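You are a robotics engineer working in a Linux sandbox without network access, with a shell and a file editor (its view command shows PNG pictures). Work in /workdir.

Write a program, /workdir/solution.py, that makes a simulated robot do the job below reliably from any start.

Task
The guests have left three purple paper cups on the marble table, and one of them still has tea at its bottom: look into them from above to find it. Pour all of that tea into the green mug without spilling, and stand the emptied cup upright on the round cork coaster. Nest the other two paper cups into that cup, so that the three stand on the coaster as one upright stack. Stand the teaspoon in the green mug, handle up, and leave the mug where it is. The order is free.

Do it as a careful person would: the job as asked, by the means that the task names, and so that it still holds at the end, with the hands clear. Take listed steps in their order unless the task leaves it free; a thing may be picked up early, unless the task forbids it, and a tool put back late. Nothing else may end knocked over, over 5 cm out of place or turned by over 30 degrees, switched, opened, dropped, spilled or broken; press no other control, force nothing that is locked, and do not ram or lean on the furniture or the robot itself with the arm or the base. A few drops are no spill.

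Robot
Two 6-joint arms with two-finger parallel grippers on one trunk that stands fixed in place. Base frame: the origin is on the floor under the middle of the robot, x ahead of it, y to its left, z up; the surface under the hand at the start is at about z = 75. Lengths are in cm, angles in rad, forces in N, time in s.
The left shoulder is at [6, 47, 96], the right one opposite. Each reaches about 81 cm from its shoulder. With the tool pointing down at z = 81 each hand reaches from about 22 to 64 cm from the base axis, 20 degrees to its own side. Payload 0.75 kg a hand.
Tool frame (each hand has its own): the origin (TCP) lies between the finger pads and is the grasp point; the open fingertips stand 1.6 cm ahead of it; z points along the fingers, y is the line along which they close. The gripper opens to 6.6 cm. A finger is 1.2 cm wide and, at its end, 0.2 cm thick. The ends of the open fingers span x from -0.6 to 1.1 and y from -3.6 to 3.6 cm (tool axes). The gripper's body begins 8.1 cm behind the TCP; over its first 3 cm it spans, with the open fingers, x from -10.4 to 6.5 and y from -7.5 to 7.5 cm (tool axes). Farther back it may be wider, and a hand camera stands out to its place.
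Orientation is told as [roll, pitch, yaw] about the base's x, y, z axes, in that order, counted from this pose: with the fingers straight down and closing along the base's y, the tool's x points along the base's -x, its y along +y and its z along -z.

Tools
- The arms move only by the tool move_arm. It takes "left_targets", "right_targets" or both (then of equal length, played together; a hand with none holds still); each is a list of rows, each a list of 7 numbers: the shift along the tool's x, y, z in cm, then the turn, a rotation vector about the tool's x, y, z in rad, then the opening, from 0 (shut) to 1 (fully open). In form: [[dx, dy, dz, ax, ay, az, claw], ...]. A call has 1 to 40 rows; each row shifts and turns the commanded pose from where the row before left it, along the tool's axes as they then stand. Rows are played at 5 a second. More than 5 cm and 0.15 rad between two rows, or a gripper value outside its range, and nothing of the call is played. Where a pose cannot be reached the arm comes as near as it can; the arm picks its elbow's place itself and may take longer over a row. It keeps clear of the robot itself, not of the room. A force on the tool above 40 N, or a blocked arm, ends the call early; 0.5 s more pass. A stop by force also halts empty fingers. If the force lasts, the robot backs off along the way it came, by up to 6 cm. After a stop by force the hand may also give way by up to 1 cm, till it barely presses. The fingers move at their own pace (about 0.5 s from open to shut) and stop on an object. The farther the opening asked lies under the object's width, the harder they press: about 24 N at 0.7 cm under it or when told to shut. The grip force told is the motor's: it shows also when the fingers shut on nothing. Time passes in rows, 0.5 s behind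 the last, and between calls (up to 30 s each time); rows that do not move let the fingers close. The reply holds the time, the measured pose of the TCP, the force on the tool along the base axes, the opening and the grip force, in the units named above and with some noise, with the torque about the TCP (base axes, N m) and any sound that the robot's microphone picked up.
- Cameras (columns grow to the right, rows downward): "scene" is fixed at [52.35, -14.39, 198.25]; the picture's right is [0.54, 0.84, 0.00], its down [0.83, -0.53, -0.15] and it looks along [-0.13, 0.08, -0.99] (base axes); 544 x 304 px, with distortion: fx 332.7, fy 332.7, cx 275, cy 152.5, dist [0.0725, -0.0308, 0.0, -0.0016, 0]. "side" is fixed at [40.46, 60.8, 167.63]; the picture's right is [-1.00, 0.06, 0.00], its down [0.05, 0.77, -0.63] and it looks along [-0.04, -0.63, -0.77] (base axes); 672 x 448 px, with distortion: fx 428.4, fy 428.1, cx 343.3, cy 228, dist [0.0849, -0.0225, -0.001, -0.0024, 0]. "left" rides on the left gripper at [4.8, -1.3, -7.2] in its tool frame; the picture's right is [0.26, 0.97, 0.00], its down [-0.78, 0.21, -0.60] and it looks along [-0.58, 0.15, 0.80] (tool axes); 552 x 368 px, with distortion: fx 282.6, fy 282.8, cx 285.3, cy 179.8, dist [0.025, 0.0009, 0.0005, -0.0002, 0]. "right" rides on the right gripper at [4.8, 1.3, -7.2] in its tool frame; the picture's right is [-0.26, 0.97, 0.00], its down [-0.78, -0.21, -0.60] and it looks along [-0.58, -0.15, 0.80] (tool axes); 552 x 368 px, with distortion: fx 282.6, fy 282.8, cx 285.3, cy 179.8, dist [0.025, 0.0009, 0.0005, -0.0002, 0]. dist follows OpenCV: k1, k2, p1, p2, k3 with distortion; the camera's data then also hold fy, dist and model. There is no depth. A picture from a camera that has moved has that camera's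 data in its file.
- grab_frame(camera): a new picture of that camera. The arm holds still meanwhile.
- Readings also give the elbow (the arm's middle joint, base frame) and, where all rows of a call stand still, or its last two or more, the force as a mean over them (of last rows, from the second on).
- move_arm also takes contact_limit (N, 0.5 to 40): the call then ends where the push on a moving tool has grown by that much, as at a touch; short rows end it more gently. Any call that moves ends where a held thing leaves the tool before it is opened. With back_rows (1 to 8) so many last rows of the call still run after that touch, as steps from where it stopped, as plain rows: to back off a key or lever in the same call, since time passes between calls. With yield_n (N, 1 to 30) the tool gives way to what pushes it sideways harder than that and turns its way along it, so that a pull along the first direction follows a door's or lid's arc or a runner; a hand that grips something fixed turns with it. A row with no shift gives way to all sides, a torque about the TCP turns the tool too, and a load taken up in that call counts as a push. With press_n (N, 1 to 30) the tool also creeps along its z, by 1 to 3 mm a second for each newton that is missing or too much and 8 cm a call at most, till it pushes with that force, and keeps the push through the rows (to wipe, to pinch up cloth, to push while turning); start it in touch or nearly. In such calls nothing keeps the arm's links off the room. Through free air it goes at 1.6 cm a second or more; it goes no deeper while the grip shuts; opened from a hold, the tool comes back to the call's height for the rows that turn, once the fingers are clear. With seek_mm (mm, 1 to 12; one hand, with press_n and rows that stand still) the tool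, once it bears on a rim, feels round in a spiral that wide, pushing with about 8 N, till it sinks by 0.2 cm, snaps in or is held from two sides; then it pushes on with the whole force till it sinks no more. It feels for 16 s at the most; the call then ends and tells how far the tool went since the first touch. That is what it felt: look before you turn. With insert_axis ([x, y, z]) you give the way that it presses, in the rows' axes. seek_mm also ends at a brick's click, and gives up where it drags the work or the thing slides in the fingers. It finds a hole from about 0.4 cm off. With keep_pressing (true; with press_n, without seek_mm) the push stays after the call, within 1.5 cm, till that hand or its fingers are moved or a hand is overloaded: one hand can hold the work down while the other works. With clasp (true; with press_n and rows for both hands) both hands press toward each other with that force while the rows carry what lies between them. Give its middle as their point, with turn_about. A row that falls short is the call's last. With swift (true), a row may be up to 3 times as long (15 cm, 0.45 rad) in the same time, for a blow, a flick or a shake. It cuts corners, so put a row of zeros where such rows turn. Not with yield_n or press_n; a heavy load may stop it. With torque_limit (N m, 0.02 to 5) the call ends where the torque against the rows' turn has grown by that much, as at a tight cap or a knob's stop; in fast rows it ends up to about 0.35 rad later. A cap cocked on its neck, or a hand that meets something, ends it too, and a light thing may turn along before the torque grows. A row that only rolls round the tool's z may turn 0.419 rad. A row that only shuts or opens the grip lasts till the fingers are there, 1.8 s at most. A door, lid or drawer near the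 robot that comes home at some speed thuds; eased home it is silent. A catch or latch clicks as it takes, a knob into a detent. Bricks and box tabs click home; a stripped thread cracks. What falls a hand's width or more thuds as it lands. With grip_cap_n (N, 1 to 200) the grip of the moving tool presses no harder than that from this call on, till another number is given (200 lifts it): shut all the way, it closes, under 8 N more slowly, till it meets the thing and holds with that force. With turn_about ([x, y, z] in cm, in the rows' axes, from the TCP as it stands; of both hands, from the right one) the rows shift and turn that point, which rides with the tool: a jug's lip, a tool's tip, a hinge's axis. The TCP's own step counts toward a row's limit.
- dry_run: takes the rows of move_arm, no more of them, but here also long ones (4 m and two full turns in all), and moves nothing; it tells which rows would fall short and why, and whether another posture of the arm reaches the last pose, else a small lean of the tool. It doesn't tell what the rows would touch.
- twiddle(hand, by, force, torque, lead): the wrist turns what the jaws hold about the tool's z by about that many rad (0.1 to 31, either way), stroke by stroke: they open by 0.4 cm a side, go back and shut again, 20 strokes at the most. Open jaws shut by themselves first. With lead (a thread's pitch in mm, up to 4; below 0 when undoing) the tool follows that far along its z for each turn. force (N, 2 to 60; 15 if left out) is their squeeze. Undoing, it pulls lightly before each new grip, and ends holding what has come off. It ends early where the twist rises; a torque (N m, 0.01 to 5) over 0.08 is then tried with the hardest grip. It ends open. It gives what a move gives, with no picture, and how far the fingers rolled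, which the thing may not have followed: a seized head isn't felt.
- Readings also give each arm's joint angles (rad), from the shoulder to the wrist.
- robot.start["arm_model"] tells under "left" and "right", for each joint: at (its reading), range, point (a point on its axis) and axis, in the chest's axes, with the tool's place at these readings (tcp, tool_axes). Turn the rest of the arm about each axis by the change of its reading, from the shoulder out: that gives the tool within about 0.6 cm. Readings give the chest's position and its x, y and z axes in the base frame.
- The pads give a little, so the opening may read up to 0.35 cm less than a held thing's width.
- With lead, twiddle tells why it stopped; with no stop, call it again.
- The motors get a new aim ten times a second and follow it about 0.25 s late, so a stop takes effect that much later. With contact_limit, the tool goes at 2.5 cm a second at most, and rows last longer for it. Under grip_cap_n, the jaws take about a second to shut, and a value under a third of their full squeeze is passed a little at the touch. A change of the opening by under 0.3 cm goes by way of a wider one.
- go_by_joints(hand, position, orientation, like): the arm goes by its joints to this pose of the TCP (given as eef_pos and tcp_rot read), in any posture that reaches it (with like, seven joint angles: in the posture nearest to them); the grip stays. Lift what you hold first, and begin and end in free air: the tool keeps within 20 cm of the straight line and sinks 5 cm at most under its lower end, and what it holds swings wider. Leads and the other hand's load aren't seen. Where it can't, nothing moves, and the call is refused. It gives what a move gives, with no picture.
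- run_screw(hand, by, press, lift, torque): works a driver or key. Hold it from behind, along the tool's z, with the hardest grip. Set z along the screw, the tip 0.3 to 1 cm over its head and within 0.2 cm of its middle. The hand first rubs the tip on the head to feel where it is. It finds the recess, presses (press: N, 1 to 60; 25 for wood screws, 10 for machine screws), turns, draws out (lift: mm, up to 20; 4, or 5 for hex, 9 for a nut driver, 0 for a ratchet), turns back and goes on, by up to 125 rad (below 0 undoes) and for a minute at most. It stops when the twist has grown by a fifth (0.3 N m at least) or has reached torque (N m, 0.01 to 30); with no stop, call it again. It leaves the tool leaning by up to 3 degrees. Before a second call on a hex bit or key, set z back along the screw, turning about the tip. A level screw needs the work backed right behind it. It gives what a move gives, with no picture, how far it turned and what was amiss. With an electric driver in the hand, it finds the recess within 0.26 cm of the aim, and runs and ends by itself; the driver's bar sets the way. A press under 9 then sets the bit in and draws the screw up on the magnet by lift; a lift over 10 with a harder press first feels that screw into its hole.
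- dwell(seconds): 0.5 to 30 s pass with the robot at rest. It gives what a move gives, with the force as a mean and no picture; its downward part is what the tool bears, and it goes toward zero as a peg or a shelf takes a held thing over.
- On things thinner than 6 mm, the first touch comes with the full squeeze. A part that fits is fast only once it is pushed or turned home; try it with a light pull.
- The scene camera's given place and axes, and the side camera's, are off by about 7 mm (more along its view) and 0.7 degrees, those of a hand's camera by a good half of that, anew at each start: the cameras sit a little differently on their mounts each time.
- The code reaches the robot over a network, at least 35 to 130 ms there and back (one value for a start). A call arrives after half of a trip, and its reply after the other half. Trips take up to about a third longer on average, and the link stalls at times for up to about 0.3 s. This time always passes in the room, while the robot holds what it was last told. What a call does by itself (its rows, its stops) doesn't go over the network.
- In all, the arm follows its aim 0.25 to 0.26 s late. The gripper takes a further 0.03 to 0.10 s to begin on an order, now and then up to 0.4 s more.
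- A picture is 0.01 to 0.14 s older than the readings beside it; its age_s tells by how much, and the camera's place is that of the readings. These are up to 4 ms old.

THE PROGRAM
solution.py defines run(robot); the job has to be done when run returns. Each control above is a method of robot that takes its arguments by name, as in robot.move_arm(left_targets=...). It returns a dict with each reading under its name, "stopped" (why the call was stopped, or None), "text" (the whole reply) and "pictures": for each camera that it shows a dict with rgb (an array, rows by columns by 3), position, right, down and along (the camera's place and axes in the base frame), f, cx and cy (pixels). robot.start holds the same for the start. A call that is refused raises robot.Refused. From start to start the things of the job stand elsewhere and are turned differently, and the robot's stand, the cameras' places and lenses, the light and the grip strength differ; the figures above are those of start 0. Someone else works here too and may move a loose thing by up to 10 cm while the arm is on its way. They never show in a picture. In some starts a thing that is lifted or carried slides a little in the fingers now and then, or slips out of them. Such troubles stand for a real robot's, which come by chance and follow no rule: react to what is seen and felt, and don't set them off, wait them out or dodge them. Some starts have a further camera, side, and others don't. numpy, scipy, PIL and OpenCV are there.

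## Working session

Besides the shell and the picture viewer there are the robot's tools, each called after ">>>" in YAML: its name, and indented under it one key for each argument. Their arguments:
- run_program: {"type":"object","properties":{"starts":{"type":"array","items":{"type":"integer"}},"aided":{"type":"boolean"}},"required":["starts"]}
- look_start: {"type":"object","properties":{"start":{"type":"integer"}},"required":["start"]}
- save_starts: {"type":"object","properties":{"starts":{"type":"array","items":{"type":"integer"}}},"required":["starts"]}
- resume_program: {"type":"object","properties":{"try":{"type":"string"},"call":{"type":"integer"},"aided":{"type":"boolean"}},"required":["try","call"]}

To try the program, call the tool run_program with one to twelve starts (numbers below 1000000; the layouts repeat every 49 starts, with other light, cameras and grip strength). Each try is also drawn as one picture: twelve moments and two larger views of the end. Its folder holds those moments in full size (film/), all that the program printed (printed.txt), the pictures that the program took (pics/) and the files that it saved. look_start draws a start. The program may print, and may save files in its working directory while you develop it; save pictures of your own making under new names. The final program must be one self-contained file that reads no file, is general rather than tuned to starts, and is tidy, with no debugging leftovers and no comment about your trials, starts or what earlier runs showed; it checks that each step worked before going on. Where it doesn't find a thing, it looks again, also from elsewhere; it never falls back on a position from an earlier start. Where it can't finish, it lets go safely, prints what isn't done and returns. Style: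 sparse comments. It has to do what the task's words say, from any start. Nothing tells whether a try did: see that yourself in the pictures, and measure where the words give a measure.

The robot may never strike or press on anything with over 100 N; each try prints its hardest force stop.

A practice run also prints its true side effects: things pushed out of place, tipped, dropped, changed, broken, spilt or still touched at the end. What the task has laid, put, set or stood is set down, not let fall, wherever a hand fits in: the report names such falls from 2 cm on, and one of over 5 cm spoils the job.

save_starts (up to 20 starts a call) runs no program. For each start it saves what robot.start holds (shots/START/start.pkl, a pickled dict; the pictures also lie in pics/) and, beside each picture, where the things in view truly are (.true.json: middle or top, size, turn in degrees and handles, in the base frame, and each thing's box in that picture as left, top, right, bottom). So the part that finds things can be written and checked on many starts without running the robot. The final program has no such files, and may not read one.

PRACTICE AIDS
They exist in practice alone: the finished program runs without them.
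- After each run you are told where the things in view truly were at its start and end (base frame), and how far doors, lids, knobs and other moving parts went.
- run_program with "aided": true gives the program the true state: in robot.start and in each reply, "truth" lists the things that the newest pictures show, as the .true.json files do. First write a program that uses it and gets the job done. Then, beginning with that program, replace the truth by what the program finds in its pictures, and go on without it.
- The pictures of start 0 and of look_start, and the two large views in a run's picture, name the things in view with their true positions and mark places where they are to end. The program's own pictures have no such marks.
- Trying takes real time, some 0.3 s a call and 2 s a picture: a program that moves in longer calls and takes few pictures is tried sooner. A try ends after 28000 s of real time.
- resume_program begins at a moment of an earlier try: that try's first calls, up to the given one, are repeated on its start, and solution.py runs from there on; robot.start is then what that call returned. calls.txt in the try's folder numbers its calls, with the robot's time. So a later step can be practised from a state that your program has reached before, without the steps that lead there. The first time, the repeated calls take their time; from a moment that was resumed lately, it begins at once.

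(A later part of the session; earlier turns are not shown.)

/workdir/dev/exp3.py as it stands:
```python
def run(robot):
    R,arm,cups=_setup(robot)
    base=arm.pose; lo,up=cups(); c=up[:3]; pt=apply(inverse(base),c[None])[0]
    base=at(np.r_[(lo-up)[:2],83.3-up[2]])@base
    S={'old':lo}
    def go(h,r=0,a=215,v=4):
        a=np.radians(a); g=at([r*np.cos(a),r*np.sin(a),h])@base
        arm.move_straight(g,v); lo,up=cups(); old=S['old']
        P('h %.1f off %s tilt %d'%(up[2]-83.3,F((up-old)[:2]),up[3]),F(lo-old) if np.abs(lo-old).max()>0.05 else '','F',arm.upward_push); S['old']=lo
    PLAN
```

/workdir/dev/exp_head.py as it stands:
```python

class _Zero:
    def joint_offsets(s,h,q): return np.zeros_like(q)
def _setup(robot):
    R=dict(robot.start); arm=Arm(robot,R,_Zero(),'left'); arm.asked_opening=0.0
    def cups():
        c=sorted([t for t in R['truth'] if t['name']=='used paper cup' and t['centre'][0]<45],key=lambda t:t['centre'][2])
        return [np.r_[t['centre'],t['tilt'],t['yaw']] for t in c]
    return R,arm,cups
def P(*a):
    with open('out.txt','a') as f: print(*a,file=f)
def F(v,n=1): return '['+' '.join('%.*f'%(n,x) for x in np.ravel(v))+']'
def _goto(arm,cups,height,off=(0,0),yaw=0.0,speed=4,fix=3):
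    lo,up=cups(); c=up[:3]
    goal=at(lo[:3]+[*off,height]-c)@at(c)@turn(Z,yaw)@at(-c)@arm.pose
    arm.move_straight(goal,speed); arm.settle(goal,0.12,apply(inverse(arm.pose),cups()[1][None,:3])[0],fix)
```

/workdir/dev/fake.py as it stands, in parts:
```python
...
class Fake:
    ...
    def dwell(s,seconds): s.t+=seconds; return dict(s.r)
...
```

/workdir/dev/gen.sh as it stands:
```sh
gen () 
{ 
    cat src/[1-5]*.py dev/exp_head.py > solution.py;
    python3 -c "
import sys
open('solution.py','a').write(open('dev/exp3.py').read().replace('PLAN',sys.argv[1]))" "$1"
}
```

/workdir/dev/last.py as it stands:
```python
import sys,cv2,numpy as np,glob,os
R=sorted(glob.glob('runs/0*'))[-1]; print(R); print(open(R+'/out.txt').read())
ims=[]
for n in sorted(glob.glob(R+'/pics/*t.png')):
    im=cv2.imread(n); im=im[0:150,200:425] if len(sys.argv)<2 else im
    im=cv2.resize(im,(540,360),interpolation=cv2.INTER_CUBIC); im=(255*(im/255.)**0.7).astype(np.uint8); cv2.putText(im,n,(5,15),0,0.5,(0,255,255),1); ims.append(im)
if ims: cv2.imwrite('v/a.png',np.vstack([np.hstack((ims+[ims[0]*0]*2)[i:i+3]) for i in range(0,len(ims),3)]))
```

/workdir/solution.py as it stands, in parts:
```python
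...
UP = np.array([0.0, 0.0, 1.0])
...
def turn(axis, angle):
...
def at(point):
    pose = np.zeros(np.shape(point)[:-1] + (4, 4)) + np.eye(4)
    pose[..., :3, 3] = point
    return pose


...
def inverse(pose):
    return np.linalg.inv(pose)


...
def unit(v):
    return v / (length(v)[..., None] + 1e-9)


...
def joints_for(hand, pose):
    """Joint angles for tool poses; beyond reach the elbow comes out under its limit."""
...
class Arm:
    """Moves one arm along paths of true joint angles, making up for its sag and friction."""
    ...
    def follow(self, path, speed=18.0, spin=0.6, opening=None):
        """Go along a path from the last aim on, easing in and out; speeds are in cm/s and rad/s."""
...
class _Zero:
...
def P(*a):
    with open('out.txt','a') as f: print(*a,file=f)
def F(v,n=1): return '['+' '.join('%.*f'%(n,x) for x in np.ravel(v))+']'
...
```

View /workdir/v/a.png

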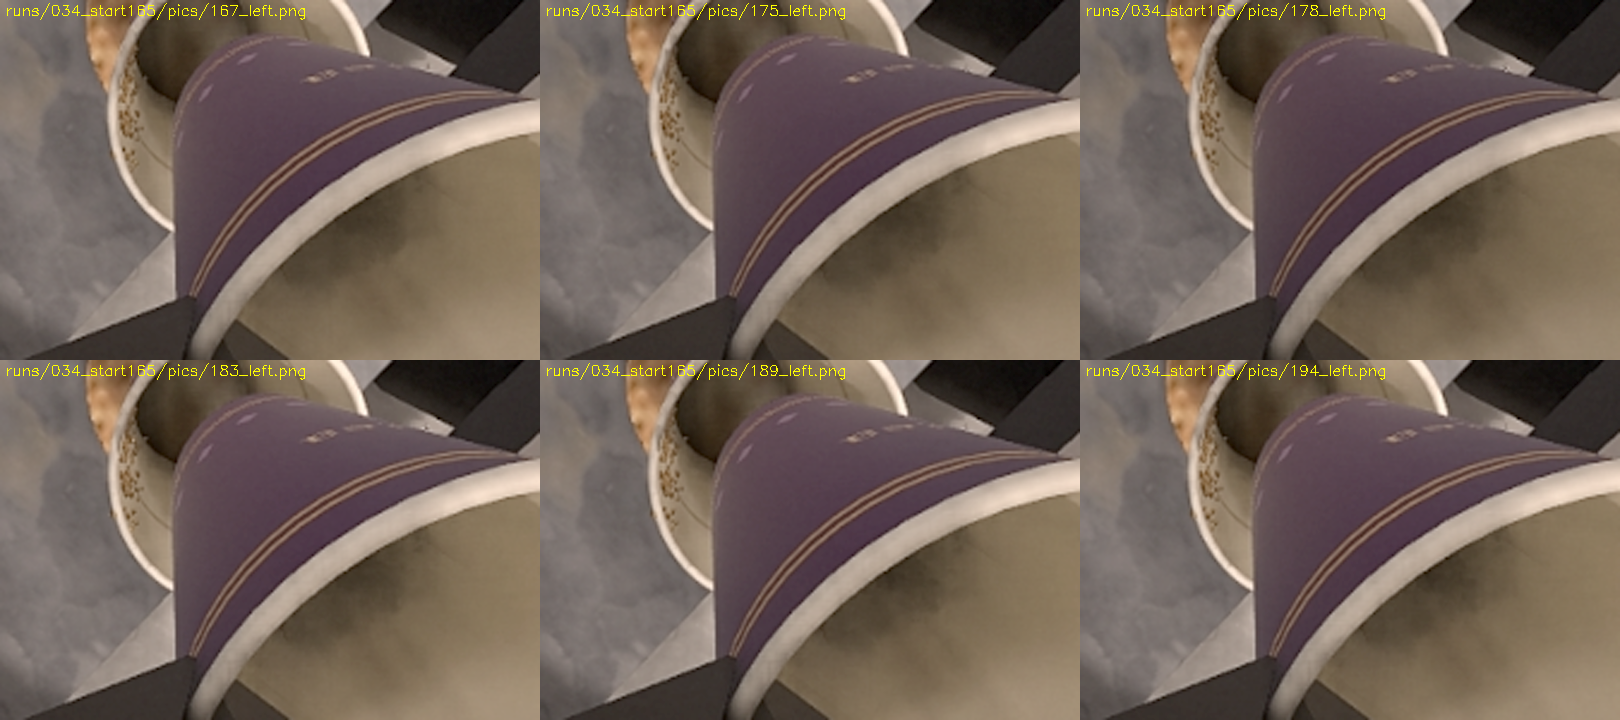

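```bash
cd /workdir && sed -n 52,68p runs/017_start165/calls.txt | tr '\n' ';'; cat > dev/exp5.py <<'E'
def run(robot):
    R=dict(robot.start); arm=Arm(robot,R,_Zero(),'right'); arm.asked_opening=0.0
    cup=lambda:max([t for t in R['truth'] if t['name']=='used paper cup'],key=lambda t:t['centre'][2])
    c=cup(); t0=c['tilt']; mug=np.array([37.6,-14.0,84.5]); d=unit(np.r_[(mug-c['centre'])[:2],0]); a=np.radians(t0)
    lip=np.array(c['centre'])+7.75*(np.sin(a)*d+np.cos(a)*UP)+4.46*(np.cos(a)*d-np.sin(a)*UP); P('lip',F(lip-mug),t0,F(arm.joints,2))
    H=turn(Z,np.arctan2(d[1],d[0])); base=arm.pose; S={'t':t0}
    def pose(t): return at(lip+UP*np.interp(t,[0,50,73,80,101,130],[12,2.5,0,-0.2,0,0.8]))@H@turn(Y,np.radians(t-t0))@inverse(H)@at(-lip)@base
    def go(t,spin,pic=False):
        ts=np.concatenate([np.linspace(a,b,12)[1:] for a,b in zip([S['t'],*np.atleast_1d(t)],np.atleast_1d(t))]); S['t']=ts[-1]
        arm.follow(joints_for('right',np.array([pose(x) for x in ts])),20,spin); P(R['time'],cup()['tilt'],F(arm.joints,2))
        if pic: robot.grab_frame(camera='right')
    def wait(s): R.update(robot.dwell(seconds=s)); robot.grab_frame(camera='right')
    PLAN
E
sed -i "s#dev/exp3.py#dev/'+(sys.argv[2] or 'exp3')+'.py#; s#\"\$1\"#\"\$1\" \"\$2\"#" dev/gen.sh; . dev/gen.sh; gen "go(80,0.04); go(88,0.05,1); go(101,0.1,1); wait(2); wait(4); go(0,0.4,1); wait(10)" exp5; tail -2 solution.py
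```

```text
52 109.3 s move_arm;53 110.5 s move_arm;54 110.6 s grab_frame;55 113.5 s move_arm;56 113.6 s grab_frame;57 113.9 s grab_frame;58 114.0 s grab_frame;59 118.1 s move_arm;60 118.2 s grab_frame;61 122.7 s move_arm;62 122.8 s grab_frame;63 127.4 s move_arm;64 127.5 s grab_frame;65 131.7 s move_arm;66 131.7 s grab_frame;67 135.4 s move_arm;68 135.5 s grab_frame;    def wait(s): R.update(robot.dwell(seconds=s)); robot.grab_frame(camera='right')
    go(80,0.04); go(88,0.05,1); go(101,0.1,1); wait(2); wait(4); go(0,0.4,1); wait(10)
```

>>> resume_program:
  try: "017_start165"
  call: 61
  aided: true

```text
start 165: the program ran to its end; ended at 158 s after 13 calls; force stops 0; side effects: cup near is still touched; picture: runs/035_start165/film.png
truly, at the start (base frame, cm): used paper cup middle [32.6, 12.2, 82.7], turned 159.0 degrees; mug middle [36.5, -12.6, 79.7], turned 127.0 degrees; coaster top [29.0, 25.5, 75.6], turned -90.0 degrees; used paper cup middle [56.3, 23.9, 82.7], turned 52.0 degrees; used paper cup middle [37.8, 38.9, 82.7], turned 140.0 degrees; cup far top [56.3, 23.9, 75.9], turned 52.0 degrees; teaspoon middle [29.6, -43.2, 75.7], turned -57.0 degrees; mug green top [37.6, -14.0, 75.7], turned 127.0 degrees; coaster middle [29.0, 25.5, 75.3], turned -90.0 degrees
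truly, at the end (base frame, cm): used paper cup middle [32.7, -12.9, 89.6], turned 107.0 degrees; mug middle [37.4, -13.1, 80.5], turned 131.0 degrees; coaster top [29.0, 25.5, 75.6], turned -90.0 degrees; used paper cup middle [56.3, 23.9, 82.7], turned 52.0 degrees; cup near top [32.2, -13.2, 82.8], turned 107.0 degrees; used paper cup middle [37.8, 38.9, 82.7], turned 140.0 degrees; cup far top [56.3, 23.9, 75.9], turned 52.0 degrees; teaspoon middle [29.6, -43.2, 75.7], turned -57.0 degrees; mug green top [37.8, -14.3, 76.2], turned 131.0 degrees; coaster middle [29.0, 25.5, 75.3], turned -90.0 degrees
```

```bash
cd /workdir && python3 dev/last.py full
```

```text
runs/035_start165
lip [-0.9 0.5 2.5] 74 [0.50 0.45 1.82 1.24 1.37 -0.93]
126.5 80 [0.48 0.51 1.79 1.29 1.46 -0.91]
130.3 88 [0.45 0.57 1.75 1.36 1.57 -0.89]
133.8 101 [0.41 0.68 1.69 1.47 1.73 -0.83]
147.0 5 [1.05 0.08 1.90 -0.18 0.74 0.03]
```

View /workdir/v/a.png

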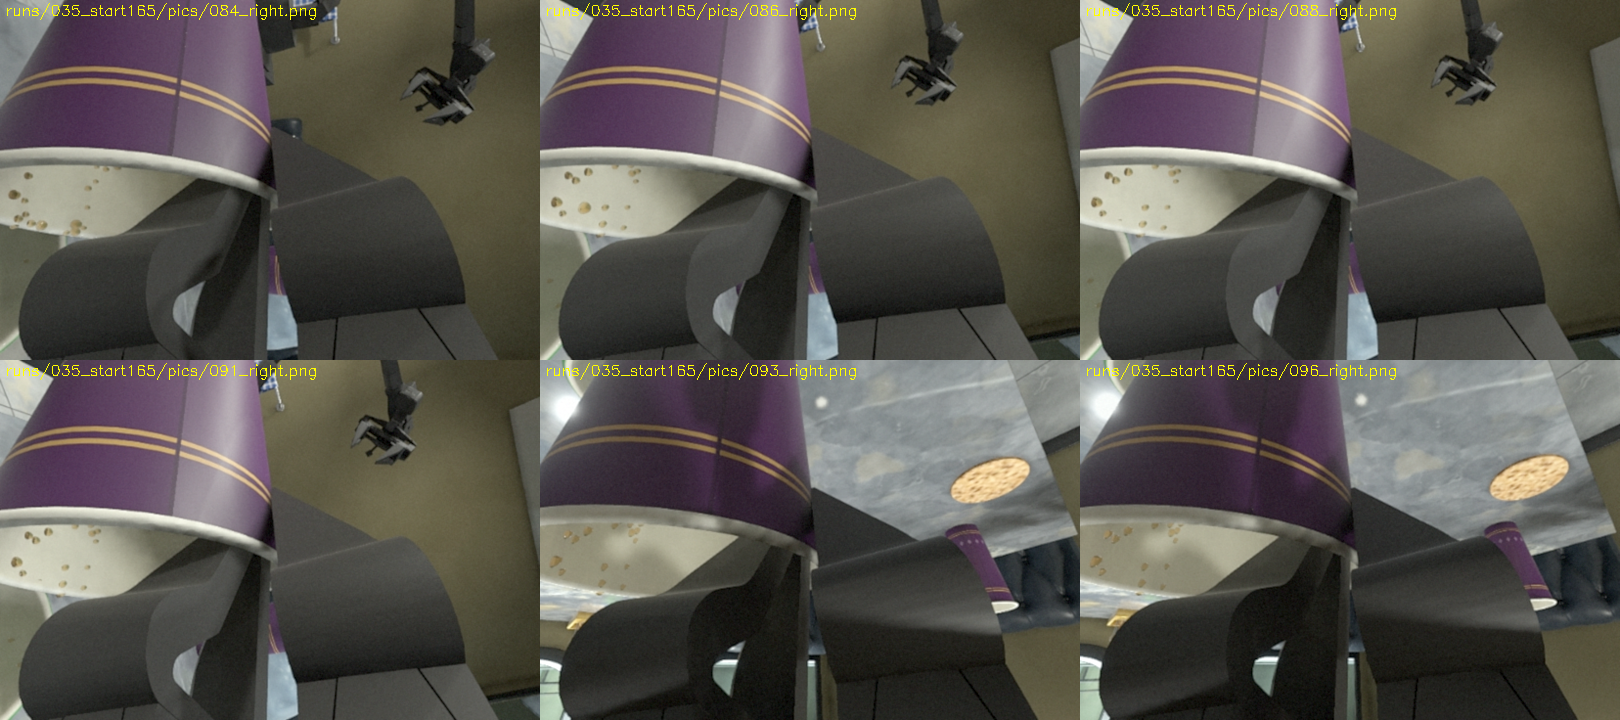

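```bash
cd /workdir && sed -i 's/\[0,50,73,80,101,130\],\[12,2.5,0/[0,25,50,73,80,101,130],[16,11,3.5,0/' dev/exp5.py; . dev/gen.sh; gen "go(80,0.04,1); go([102,50],0.15,1); wait(1); go(0,0.4,1); wait(4); wait(10)" exp5
```

```text
(no output)
```

>>> resume_program:
  try: "017_start165"
  call: 61
  aided: true

```text
start 165: the program ran to its end; ended at 158 s after 13 calls; force stops 0; side effects: cup near is still touched; picture: runs/036_start165/film.png
truly, at the start (base frame, cm): used paper cup middle [32.6, 12.2, 82.7], turned 159.0 degrees; mug middle [36.5, -12.6, 79.7], turned 127.0 degrees; coaster top [29.0, 25.5, 75.6], turned -90.0 degrees; used paper cup middle [56.3, 23.9, 82.7], turned 52.0 degrees; used paper cup middle [37.8, 38.9, 82.7], turned 140.0 degrees; cup far top [56.3, 23.9, 75.9], turned 52.0 degrees; teaspoon middle [29.6, -43.2, 75.7], turned -57.0 degrees; mug green top [37.6, -14.0, 75.7], turned 127.0 degrees; coaster middle [29.0, 25.5, 75.3], turned -90.0 degrees
truly, at the end (base frame, cm): used paper cup middle [32.9, -12.8, 93.9], turned 108.0 degrees; mug middle [36.5, -12.6, 79.7], turned 127.0 degrees; coaster top [29.0, 25.5, 75.6], turned -90.0 degrees; used paper cup middle [56.3, 23.9, 82.7], turned 52.0 degrees; used paper cup middle [37.8, 38.9, 82.7], turned 140.0 degrees; cup far top [56.3, 23.9, 75.9], turned 52.0 degrees; teaspoon middle [29.6, -43.2, 75.7], turned -57.0 degrees; mug green top [37.6, -14.0, 75.7], turned 127.0 degrees; coaster middle [29.0, 25.5, 75.3], turned -90.0 degrees
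```

```bash
cd /workdir && python3 dev/last.py full
```

```text
runs/036_start165
lip [-0.9 0.5 2.5] 74 [0.50 0.45 1.82 1.24 1.37 -0.93]
126.5 80 [0.48 0.51 1.79 1.29 1.46 -0.91]
137.5 52 [0.65 0.25 1.88 0.99 1.06 -0.81]
142.5 5 [1.05 0.03 1.82 -0.16 0.86 -0.01]
```

View /workdir/v/a.png

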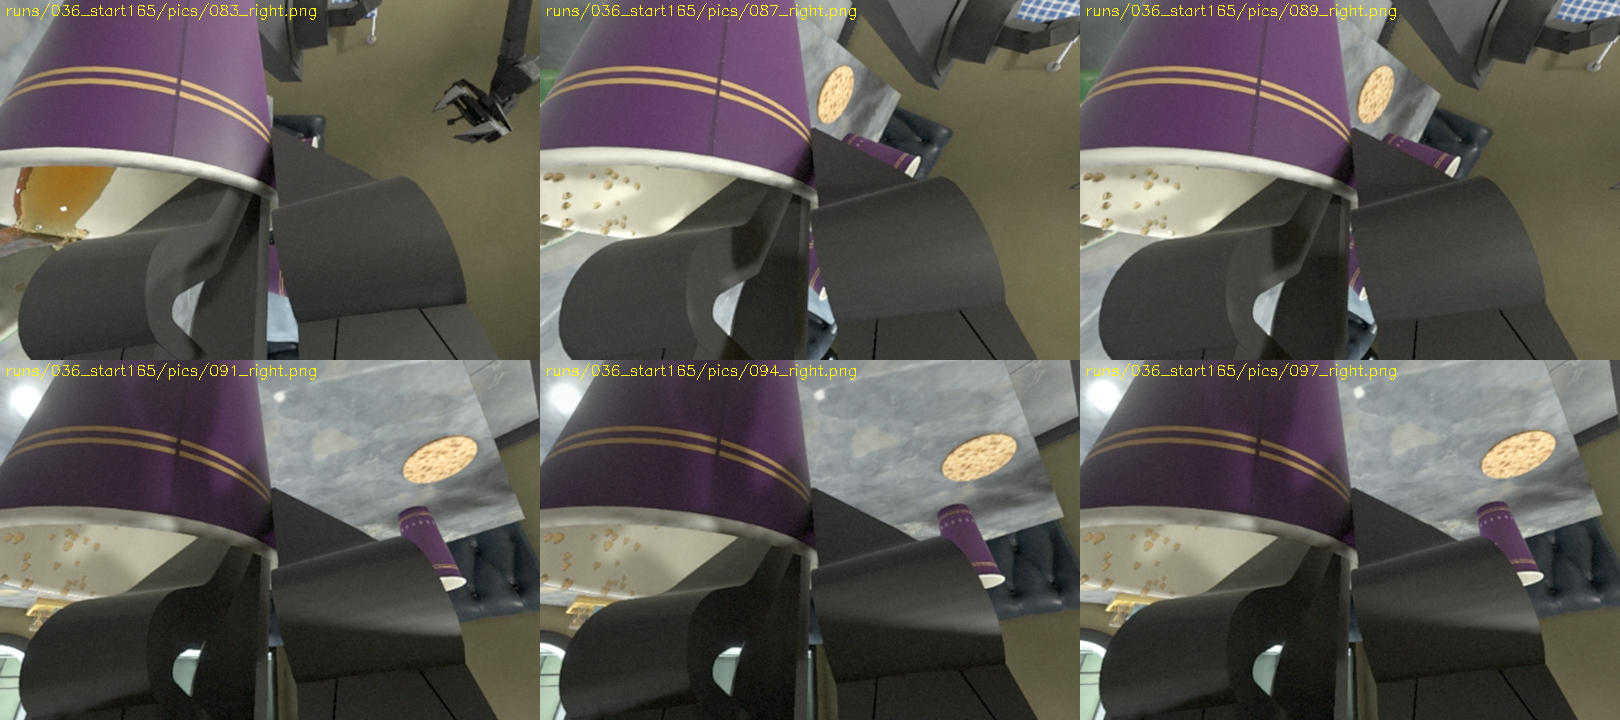

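```bash
cd /workdir && . dev/gen.sh; gen "go(80,0.04); go(122,0.35,1); wait(1); wait(2); wait(5); go(0,0.4,1)" exp5
```

```text
(no output)
```

>>> resume_program:
  try: "017_start165"
  call: 61
  aided: true

```text
start 165: the program ran to its end; ended at 147 s after 11 calls; force stops 0; side effects: cup near is still touched; picture: runs/037_start165/film.png
truly, at the start (base frame, cm): used paper cup middle [32.6, 12.2, 82.7], turned 159.0 degrees; mug middle [36.5, -12.6, 79.7], turned 127.0 degrees; coaster top [29.0, 25.5, 75.6], turned -90.0 degrees; used paper cup middle [56.3, 23.9, 82.7], turned 52.0 degrees; used paper cup middle [37.8, 38.9, 82.7], turned 140.0 degrees; cup far top [56.3, 23.9, 75.9], turned 52.0 degrees; teaspoon middle [29.6, -43.2, 75.7], turned -57.0 degrees; mug green top [37.6, -14.0, 75.7], turned 127.0 degrees; coaster middle [29.0, 25.5, 75.3], turned -90.0 degrees
truly, at the end (base frame, cm): used paper cup middle [32.9, -13.0, 93.5], turned 108.0 degrees; mug middle [36.5, -12.6, 79.7], turned 127.0 degrees; coaster top [29.0, 25.5, 75.6], turned -90.0 degrees; used paper cup middle [56.3, 23.9, 82.7], turned 52.0 degrees; cup near top [32.4, -13.3, 86.6], turned 108.0 degrees; used paper cup middle [37.8, 38.9, 82.7], turned 140.0 degrees; cup far top [56.3, 23.9, 75.9], turned 52.0 degrees; teaspoon middle [29.6, -43.2, 75.7], turned -57.0 degrees; mug green top [37.6, -14.0, 75.7], turned 127.0 degrees; coaster middle [29.0, 25.5, 75.3], turned -90.0 degrees
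```

```bash
cd /workdir && python3 dev/last.py full && cp v/a.png v/b.png; . dev/gen.sh; gen "go(81,0.04); go([104,0],0.5,1); wait(2); wait(8)" exp5
```

```text
runs/037_start165
lip [-0.9 0.5 2.5] 74 [0.50 0.45 1.82 1.24 1.37 -0.93]
126.5 80 [0.48 0.51 1.79 1.29 1.46 -0.91]
129.7 122 [0.38 0.84 1.62 1.69 1.97 -0.68]
146.4 5 [1.05 0.03 1.81 -0.16 0.86 -0.01]
```

>>> resume_program:
  try: "017_start165"
  call: 61
  aided: true

```text
start 165: the program ran to its end; ended at 144 s after 7 calls; force stops 0; side effects: cup near is still touched; picture: runs/038_start165/film.png
truly, at the start (base frame, cm): used paper cup middle [32.6, 12.2, 82.7], turned 159.0 degrees; mug middle [36.5, -12.6, 79.7], turned 127.0 degrees; coaster top [29.0, 25.5, 75.6], turned -90.0 degrees; used paper cup middle [56.3, 23.9, 82.7], turned 52.0 degrees; used paper cup middle [37.8, 38.9, 82.7], turned 140.0 degrees; cup far top [56.3, 23.9, 75.9], turned 52.0 degrees; teaspoon middle [29.6, -43.2, 75.7], turned -57.0 degrees; mug green top [37.6, -14.0, 75.7], turned 127.0 degrees; coaster middle [29.0, 25.5, 75.3], turned -90.0 degrees
truly, at the end (base frame, cm): used paper cup middle [33.0, -12.8, 93.7], turned 109.0 degrees; mug middle [36.5, -12.6, 79.7], turned 127.0 degrees; coaster top [29.0, 25.5, 75.6], turned -90.0 degrees; used paper cup middle [56.3, 23.9, 82.7], turned 52.0 degrees; cup near top [32.6, -13.1, 86.9], turned 109.0 degrees; used paper cup middle [37.8, 38.9, 82.7], turned 140.0 degrees; cup far top [56.3, 23.9, 75.9], turned 52.0 degrees; teaspoon middle [29.6, -43.2, 75.7], turned -57.0 degrees; mug green top [37.6, -14.0, 75.7], turned 127.0 degrees; coaster middle [29.0, 25.5, 75.3], turned -90.0 degrees
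```

```bash
cd /workdir && python3 dev/last.py full && python3 -c "
import cv2,numpy as np
cv2.imwrite('v/a.png',np.vstack([cv2.imread('v/b.png'),cv2.imread('v/a.png')]))"
```

```text
runs/038_start165
lip [-0.9 0.5 2.5] 74 [0.50 0.45 1.82 1.24 1.37 -0.93]
127.0 81 [0.47 0.52 1.78 1.30 1.47 -0.91]
132.6 5 [1.05 0.03 1.81 -0.16 0.86 -0.02]
```

View /workdir/v/a.png

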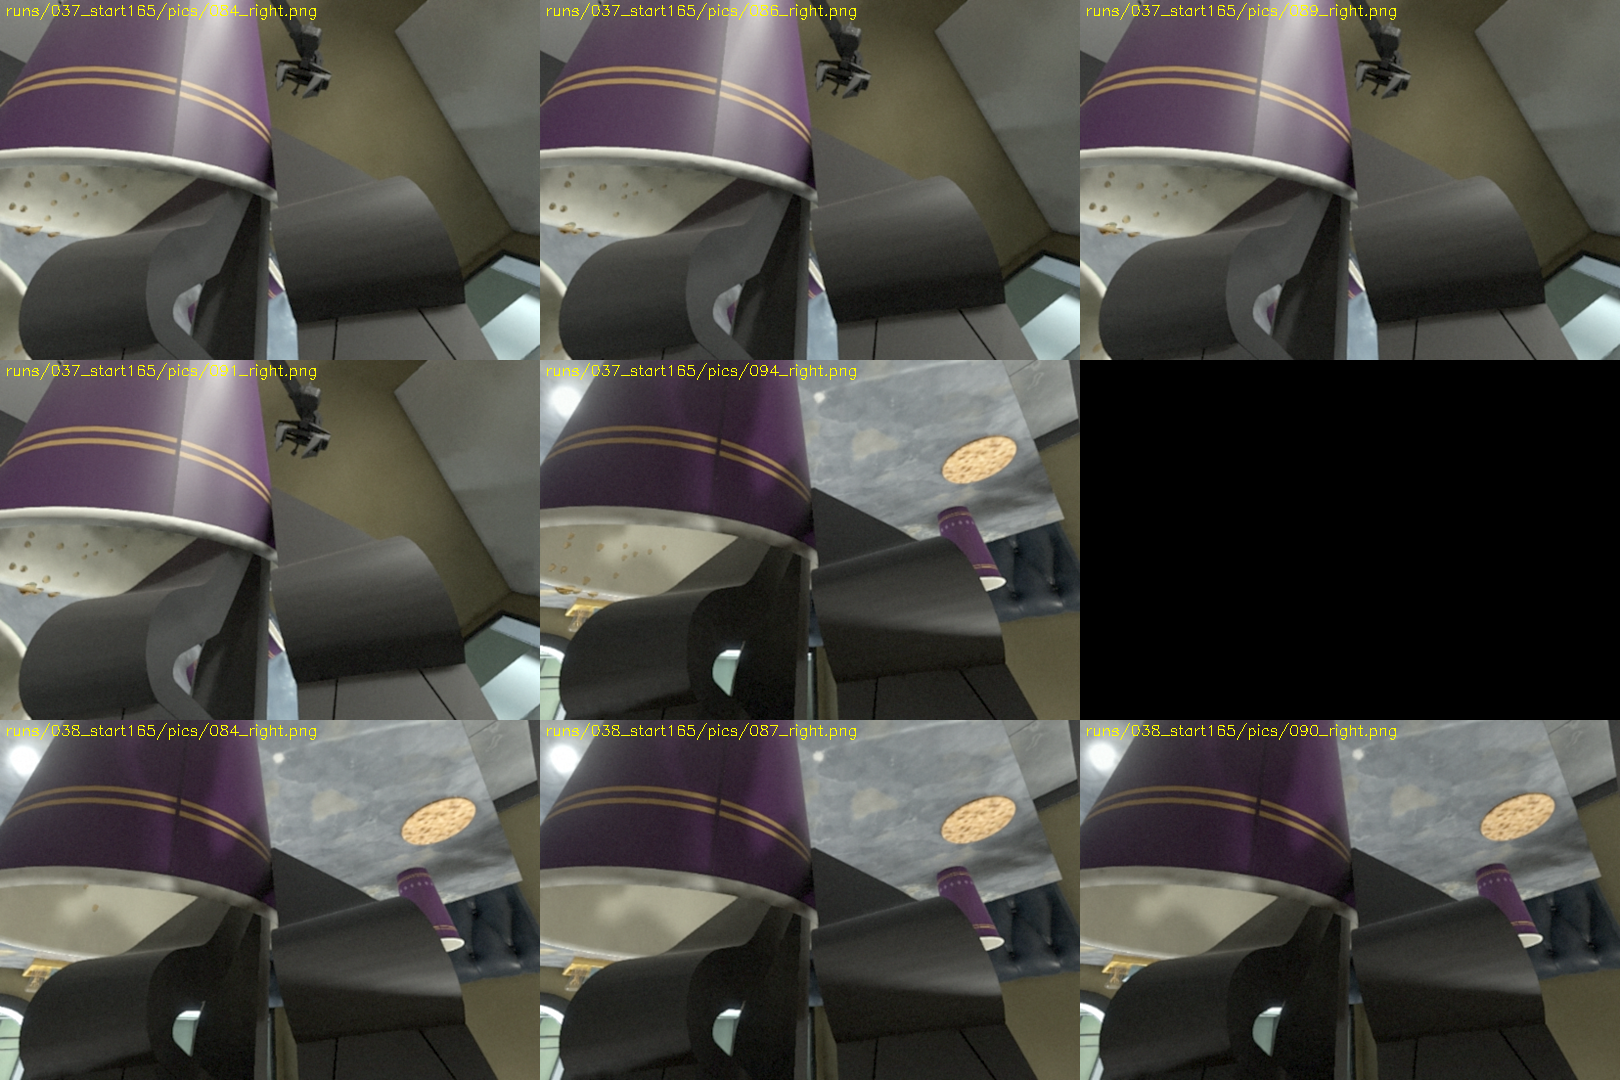

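```bash
cd /workdir && . dev/gen.sh && gen "go(15.6); [go(h+0.4,0.1*h-0.13+0.2,35) for h in (15,13,11,9,8,7,6,5,4,3)]; go(3); go(18); robot.grab_frame(camera='left')"
```

```text
(no output)
```

>>> resume_program:
  try: "017_start165"
  call: 133
  aided: true

```text
start 165: the program ran to its end; ended at 277 s after 14 calls; force stops 0; side effects: cup right is still touched; picture: runs/039_start165/film.png
truly, at the start (base frame, cm): used paper cup middle [32.6, 12.2, 82.7], turned 159.0 degrees; mug middle [36.5, -12.6, 79.7], turned 127.0 degrees; coaster top [29.0, 25.5, 75.6], turned -90.0 degrees; used paper cup middle [56.3, 23.9, 82.7], turned 52.0 degrees; used paper cup middle [37.8, 38.9, 82.7], turned 140.0 degrees; cup far top [56.3, 23.9, 75.9], turned 52.0 degrees; teaspoon middle [29.6, -43.2, 75.7], turned -57.0 degrees; mug green top [37.6, -14.0, 75.7], turned 127.0 degrees; coaster middle [29.0, 25.5, 75.3], turned -90.0 degrees
truly, at the end (base frame, cm): used paper cup middle [28.6, 25.6, 83.3], turned -168.0 degrees; mug middle [36.5, -12.6, 79.7], turned 127.0 degrees; coaster top [29.0, 25.5, 75.6], turned -90.0 degrees; used paper cup middle [56.3, 23.9, 82.7], turned 52.0 degrees; cup near top [28.6, 25.6, 76.5], turned -168.0 degrees; used paper cup middle [28.8, 25.5, 100.4], turned 126.0 degrees; cup far top [56.3, 23.9, 75.9], turned 52.0 degrees; teaspoon middle [29.6, -43.2, 75.7], turned -57.0 degrees; mug green top [37.6, -14.0, 75.7], turned 127.0 degrees; coaster middle [29.0, 25.5, 75.3], turned -90.0 degrees
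```

```bash
cd /workdir && python3 dev/last.py; . dev/gen.sh && gen "go(15.6); [go(h+0.4,0.1*h-0.13+0.2,215) for h in (15,11,8,7,6,5,4,3,2.3)]; go(3)"
```

```text
runs/039_start165
h 15.0 off [-0.1 0.0] tilt 1  F -7.4
h 14.8 off [1.0 0.9] tilt 1 [0.0 0.0 0.1 0.0 0.0] F -5.1
h 13.0 off [1.1 0.9] tilt 1 [0.1 0.1 0.0 1.0 0.0] F 5.8
h 10.9 off [0.8 0.6] tilt 1  F 6.2
h 8.8 off [0.6 0.6] tilt 1 [0.1 0.1 0.0 1.0 0.0] F 6.6
h 7.9 off [0.4 0.4] tilt 1 [-0.1 0.0 0.0 0.0 0.0] F 5.7
h 6.9 off [0.5 0.3] tilt 1 [0.2 0.0 0.1 1.0 0.0] F 5.4
h 5.9 off [0.3 0.2] tilt 1 [0.0 0.0 -0.1 0.0 0.0] F 5.9
h 4.9 off [-0.1 0.1] tilt 1 [-0.3 -0.1 -0.1 -3.0 0.0] F 6.3
h 3.9 off [0.2 0.1] tilt 1 [0.1 0.0 0.0 0.0 0.0] F 7.0
h 2.8 off [0.0 0.1] tilt 1 [0.0 0.1 0.0 0.0 0.0] F 6.2
h 2.4 off [-0.2 -0.2] tilt 1 [-0.2 -0.1 0.0 0.0 3.0] F 4.7
h 17.0 off [-0.1 -0.1] tilt 1 [-0.2 0.0 0.0 0.0 1.0] F -7.1
```

>>> resume_program:
  try: "017_start165"
  call: 133
  aided: true

```text
start 165: the program ran to its end; ended at 271 s after 11 calls; force stops 0; side effects: cup right is still touched; picture: runs/040_start165/film.png
truly, at the start (base frame, cm): used paper cup middle [32.6, 12.2, 82.7], turned 159.0 degrees; mug middle [36.5, -12.6, 79.7], turned 127.0 degrees; coaster top [29.0, 25.5, 75.6], turned -90.0 degrees; used paper cup middle [56.3, 23.9, 82.7], turned 52.0 degrees; used paper cup middle [37.8, 38.9, 82.7], turned 140.0 degrees; cup far top [56.3, 23.9, 75.9], turned 52.0 degrees; teaspoon middle [29.6, -43.2, 75.7], turned -57.0 degrees; mug green top [37.6, -14.0, 75.7], turned 127.0 degrees; coaster middle [29.0, 25.5, 75.3], turned -90.0 degrees
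truly, at the end (base frame, cm): used paper cup middle [28.5, 25.5, 83.4], turned -177.0 degrees; mug middle [36.5, -12.6, 79.7], turned 127.0 degrees; coaster top [29.0, 25.5, 75.6], turned -90.0 degrees; used paper cup middle [56.3, 23.9, 82.7], turned 52.0 degrees; cup near top [28.4, 25.5, 76.5], turned -177.0 degrees; used paper cup middle [28.6, 25.5, 85.9], turned 126.0 degrees; cup far top [56.3, 23.9, 75.9], turned 52.0 degrees; teaspoon middle [29.6, -43.2, 75.7], turned -57.0 degrees; mug green top [37.6, -14.0, 75.7], turned 127.0 degrees; coaster middle [29.0, 25.5, 75.3], turned -90.0 degrees
```

```bash
cd /workdir && python3 dev/last.py
```

```text
runs/040_start165
h 15.0 off [-0.1 0.0] tilt 1  F -7.4
h 14.6 off [-1.3 -0.9] tilt 1 [-0.2 -0.1 0.1 1.0 0.0] F 4.5
h 11.0 off [-0.9 -0.6] tilt 0 [-0.1 -0.1 0.0 1.0 0.0] F 5.9
h 7.9 off [-0.6 -0.4] tilt 0 [-0.1 -0.1 0.1 1.0 0.0] F 5.6
h 6.8 off [-0.4 -0.2] tilt 1 [0.0 0.1 0.0 0.0 0.0] F 5.3
h 5.9 off [-0.3 -0.2] tilt 0 [0.0 0.0 -0.1 -3.0 -1.0] F 5.7
h 5.0 off [-0.1 -0.1] tilt 1 [-0.3 -0.4 -0.1 0.0 0.0] F 6.5
h 4.1 off [0.2 0.3] tilt 1 [0.1 0.2 0.0 0.0 0.0] F 6.0
h 3.0 off [0.1 0.2] tilt 1 [0.0 0.1 0.0 0.0 0.0] F 6.4
h 2.3 off [0.2 0.1] tilt 1 [0.1 0.1 0.0 0.0 -1.0] F 7.1
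h 2.6 off [0.2 0.2] tilt 1 [0.1 0.2 0.1 1.0 -3.0] F -2.3
```

```bash
cd /workdir && . dev/gen.sh && gen "go(15.6); [go(h+0.4,0.1*h-0.13+0.1,60) for h in (14.5,11,6,4,3)]"
```

```text
(no output)
```

>>> resume_program:
  try: "017_start165"
  call: 133
  aided: true

```text
start 165: the program ran to its end; ended at 265 s after 6 calls; force stops 0; side effects: cup right is still touched; picture: runs/041_start165/film.png
truly, at the start (base frame, cm): used paper cup middle [32.6, 12.2, 82.7], turned 159.0 degrees; mug middle [36.5, -12.6, 79.7], turned 127.0 degrees; coaster top [29.0, 25.5, 75.6], turned -90.0 degrees; used paper cup middle [56.3, 23.9, 82.7], turned 52.0 degrees; used paper cup middle [37.8, 38.9, 82.7], turned 140.0 degrees; cup far top [56.3, 23.9, 75.9], turned 52.0 degrees; teaspoon middle [29.6, -43.2, 75.7], turned -57.0 degrees; mug green top [37.6, -14.0, 75.7], turned 127.0 degrees; coaster middle [29.0, 25.5, 75.3], turned -90.0 degrees
truly, at the end (base frame, cm): used paper cup middle [28.9, 25.8, 83.3], turned -173.0 degrees; mug middle [36.5, -12.6, 79.7], turned 127.0 degrees; coaster top [29.0, 25.5, 75.6], turned -90.0 degrees; used paper cup middle [56.3, 23.9, 82.7], turned 52.0 degrees; cup near top [28.9, 25.8, 76.5], turned -173.0 degrees; used paper cup middle [28.9, 25.8, 86.2], turned 126.0 degrees; cup far top [56.3, 23.9, 75.9], turned 52.0 degrees; teaspoon middle [29.6, -43.2, 75.7], turned -57.0 degrees; mug green top [37.6, -14.0, 75.7], turned 127.0 degrees; coaster middle [29.0, 25.5, 75.3], turned -90.0 degrees
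```

```bash
cd /workdir && python3 dev/last.py; . dev/gen.sh && gen "go(15.6); [go(h+0.4,0.1*h-0.13+0.1,10) for h in (14.5,11,6,4,3)]"
```

```text
runs/041_start165
h 14.9 off [-0.1 0.0] tilt 1  F -7.4
h 14.3 off [0.6 1.2] tilt 1 [0.0 0.1 0.1 1.0 0.0] F 4.7
h 10.9 off [0.4 1.0] tilt 1 [0.0 0.1 0.0 1.0 -1.0] F 5.3
h 5.9 off [0.3 0.4] tilt 1 [0.1 0.1 0.0 0.0 0.0] F 5.7
h 3.9 off [0.0 0.1] tilt 1 [-0.1 0.0 -0.1 -2.0 0.0] F 5.3
h 3.0 off [0.0 0.0] tilt 1  F 5.1
```

>>> resume_program:
  try: "017_start165"
  call: 133
  aided: true

```text
start 165: the program ran to its end; ended at 265 s after 6 calls; force stops 0; side effects: cup right is still touched; picture: runs/042_start165/film.png
truly, at the start (base frame, cm): used paper cup middle [32.6, 12.2, 82.7], turned 159.0 degrees; mug middle [36.5, -12.6, 79.7], turned 127.0 degrees; coaster top [29.0, 25.5, 75.6], turned -90.0 degrees; used paper cup middle [56.3, 23.9, 82.7], turned 52.0 degrees; used paper cup middle [37.8, 38.9, 82.7], turned 140.0 degrees; cup far top [56.3, 23.9, 75.9], turned 52.0 degrees; teaspoon middle [29.6, -43.2, 75.7], turned -57.0 degrees; mug green top [37.6, -14.0, 75.7], turned 127.0 degrees; coaster middle [29.0, 25.5, 75.3], turned -90.0 degrees
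truly, at the end (base frame, cm): used paper cup middle [29.0, 25.6, 83.3], turned -172.0 degrees; mug middle [36.5, -12.6, 79.7], turned 127.0 degrees; coaster top [29.0, 25.5, 75.6], turned -90.0 degrees; used paper cup middle [56.3, 23.9, 82.7], turned 52.0 degrees; cup near top [29.0, 25.6, 76.5], turned -172.0 degrees; used paper cup middle [29.0, 25.6, 86.1], turned 126.0 degrees; cup far top [56.3, 23.9, 75.9], turned 52.0 degrees; teaspoon middle [29.6, -43.2, 75.7], turned -57.0 degrees; mug green top [37.6, -14.0, 75.7], turned 127.0 degrees; coaster middle [29.0, 25.5, 75.3], turned -90.0 degrees
```

```bash
cd /workdir && python3 dev/last.py; . dev/gen.sh && gen "go(15.6); [go(h+0.4,0.1*h-0.13-0.15,35) for h in (14.5,11,6,4,3)]"
```

```text
runs/042_start165
h 14.9 off [-0.1 0.0] tilt 1  F -7.4
h 14.2 off [1.2 0.3] tilt 1  F -4.7
h 10.9 off [1.0 0.3] tilt 1 [0.1 0.0 0.1 1.0 0.0] F 5.7
h 5.8 off [0.4 0.2] tilt 1 [0.0 0.1 0.0 0.0 0.0] F 6.1
h 3.8 off [0.2 0.1] tilt 1 [0.0 0.0 -0.1 -1.0 0.0] F 6.8
h 2.8 off [0.0 0.0] tilt 1  F 5.8
```

>>> resume_program:
  try: "017_start165"
  call: 133
  aided: true

```text
start 165: the program ran to its end; ended at 265 s after 6 calls; force stops 0; side effects: cup right is still touched; picture: runs/043_start165/film.png
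truly, at the start (base frame, cm): used paper cup middle [32.6, 12.2, 82.7], turned 159.0 degrees; mug middle [36.5, -12.6, 79.7], turned 127.0 degrees; coaster top [29.0, 25.5, 75.6], turned -90.0 degrees; used paper cup middle [56.3, 23.9, 82.7], turned 52.0 degrees; used paper cup middle [37.8, 38.9, 82.7], turned 140.0 degrees; cup far top [56.3, 23.9, 75.9], turned 52.0 degrees; teaspoon middle [29.6, -43.2, 75.7], turned -57.0 degrees; mug green top [37.6, -14.0, 75.7], turned 127.0 degrees; coaster middle [29.0, 25.5, 75.3], turned -90.0 degrees
truly, at the end (base frame, cm): used paper cup middle [28.8, 25.6, 83.3], turned -172.0 degrees; mug middle [36.5, -12.6, 79.7], turned 127.0 degrees; coaster top [29.0, 25.5, 75.6], turned -90.0 degrees; used paper cup middle [56.3, 23.9, 82.7], turned 52.0 degrees; cup near top [28.8, 25.6, 76.5], turned -172.0 degrees; used paper cup middle [28.7, 25.6, 86.1], turned 126.0 degrees; cup far top [56.3, 23.9, 75.9], turned 52.0 degrees; teaspoon middle [29.6, -43.2, 75.7], turned -57.0 degrees; mug green top [37.6, -14.0, 75.7], turned 127.0 degrees; coaster middle [29.0, 25.5, 75.3], turned -90.0 degrees
```

```bash
cd /workdir && python3 dev/last.py
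```

```text
runs/043_start165
h 15.0 off [-0.1 0.0] tilt 1  F -7.4
h 14.3 off [0.9 0.6] tilt 1  F 2.4
h 10.9 off [0.7 0.6] tilt 1  F 5.7
h 5.8 off [0.2 0.3] tilt 1  F 5.7
h 3.8 off [0.0 0.1] tilt 1  F 6.8
h 2.8 off [-0.2 0.1] tilt 1 [-0.1 0.1 0.0 0.0 0.0] F 5.2
```

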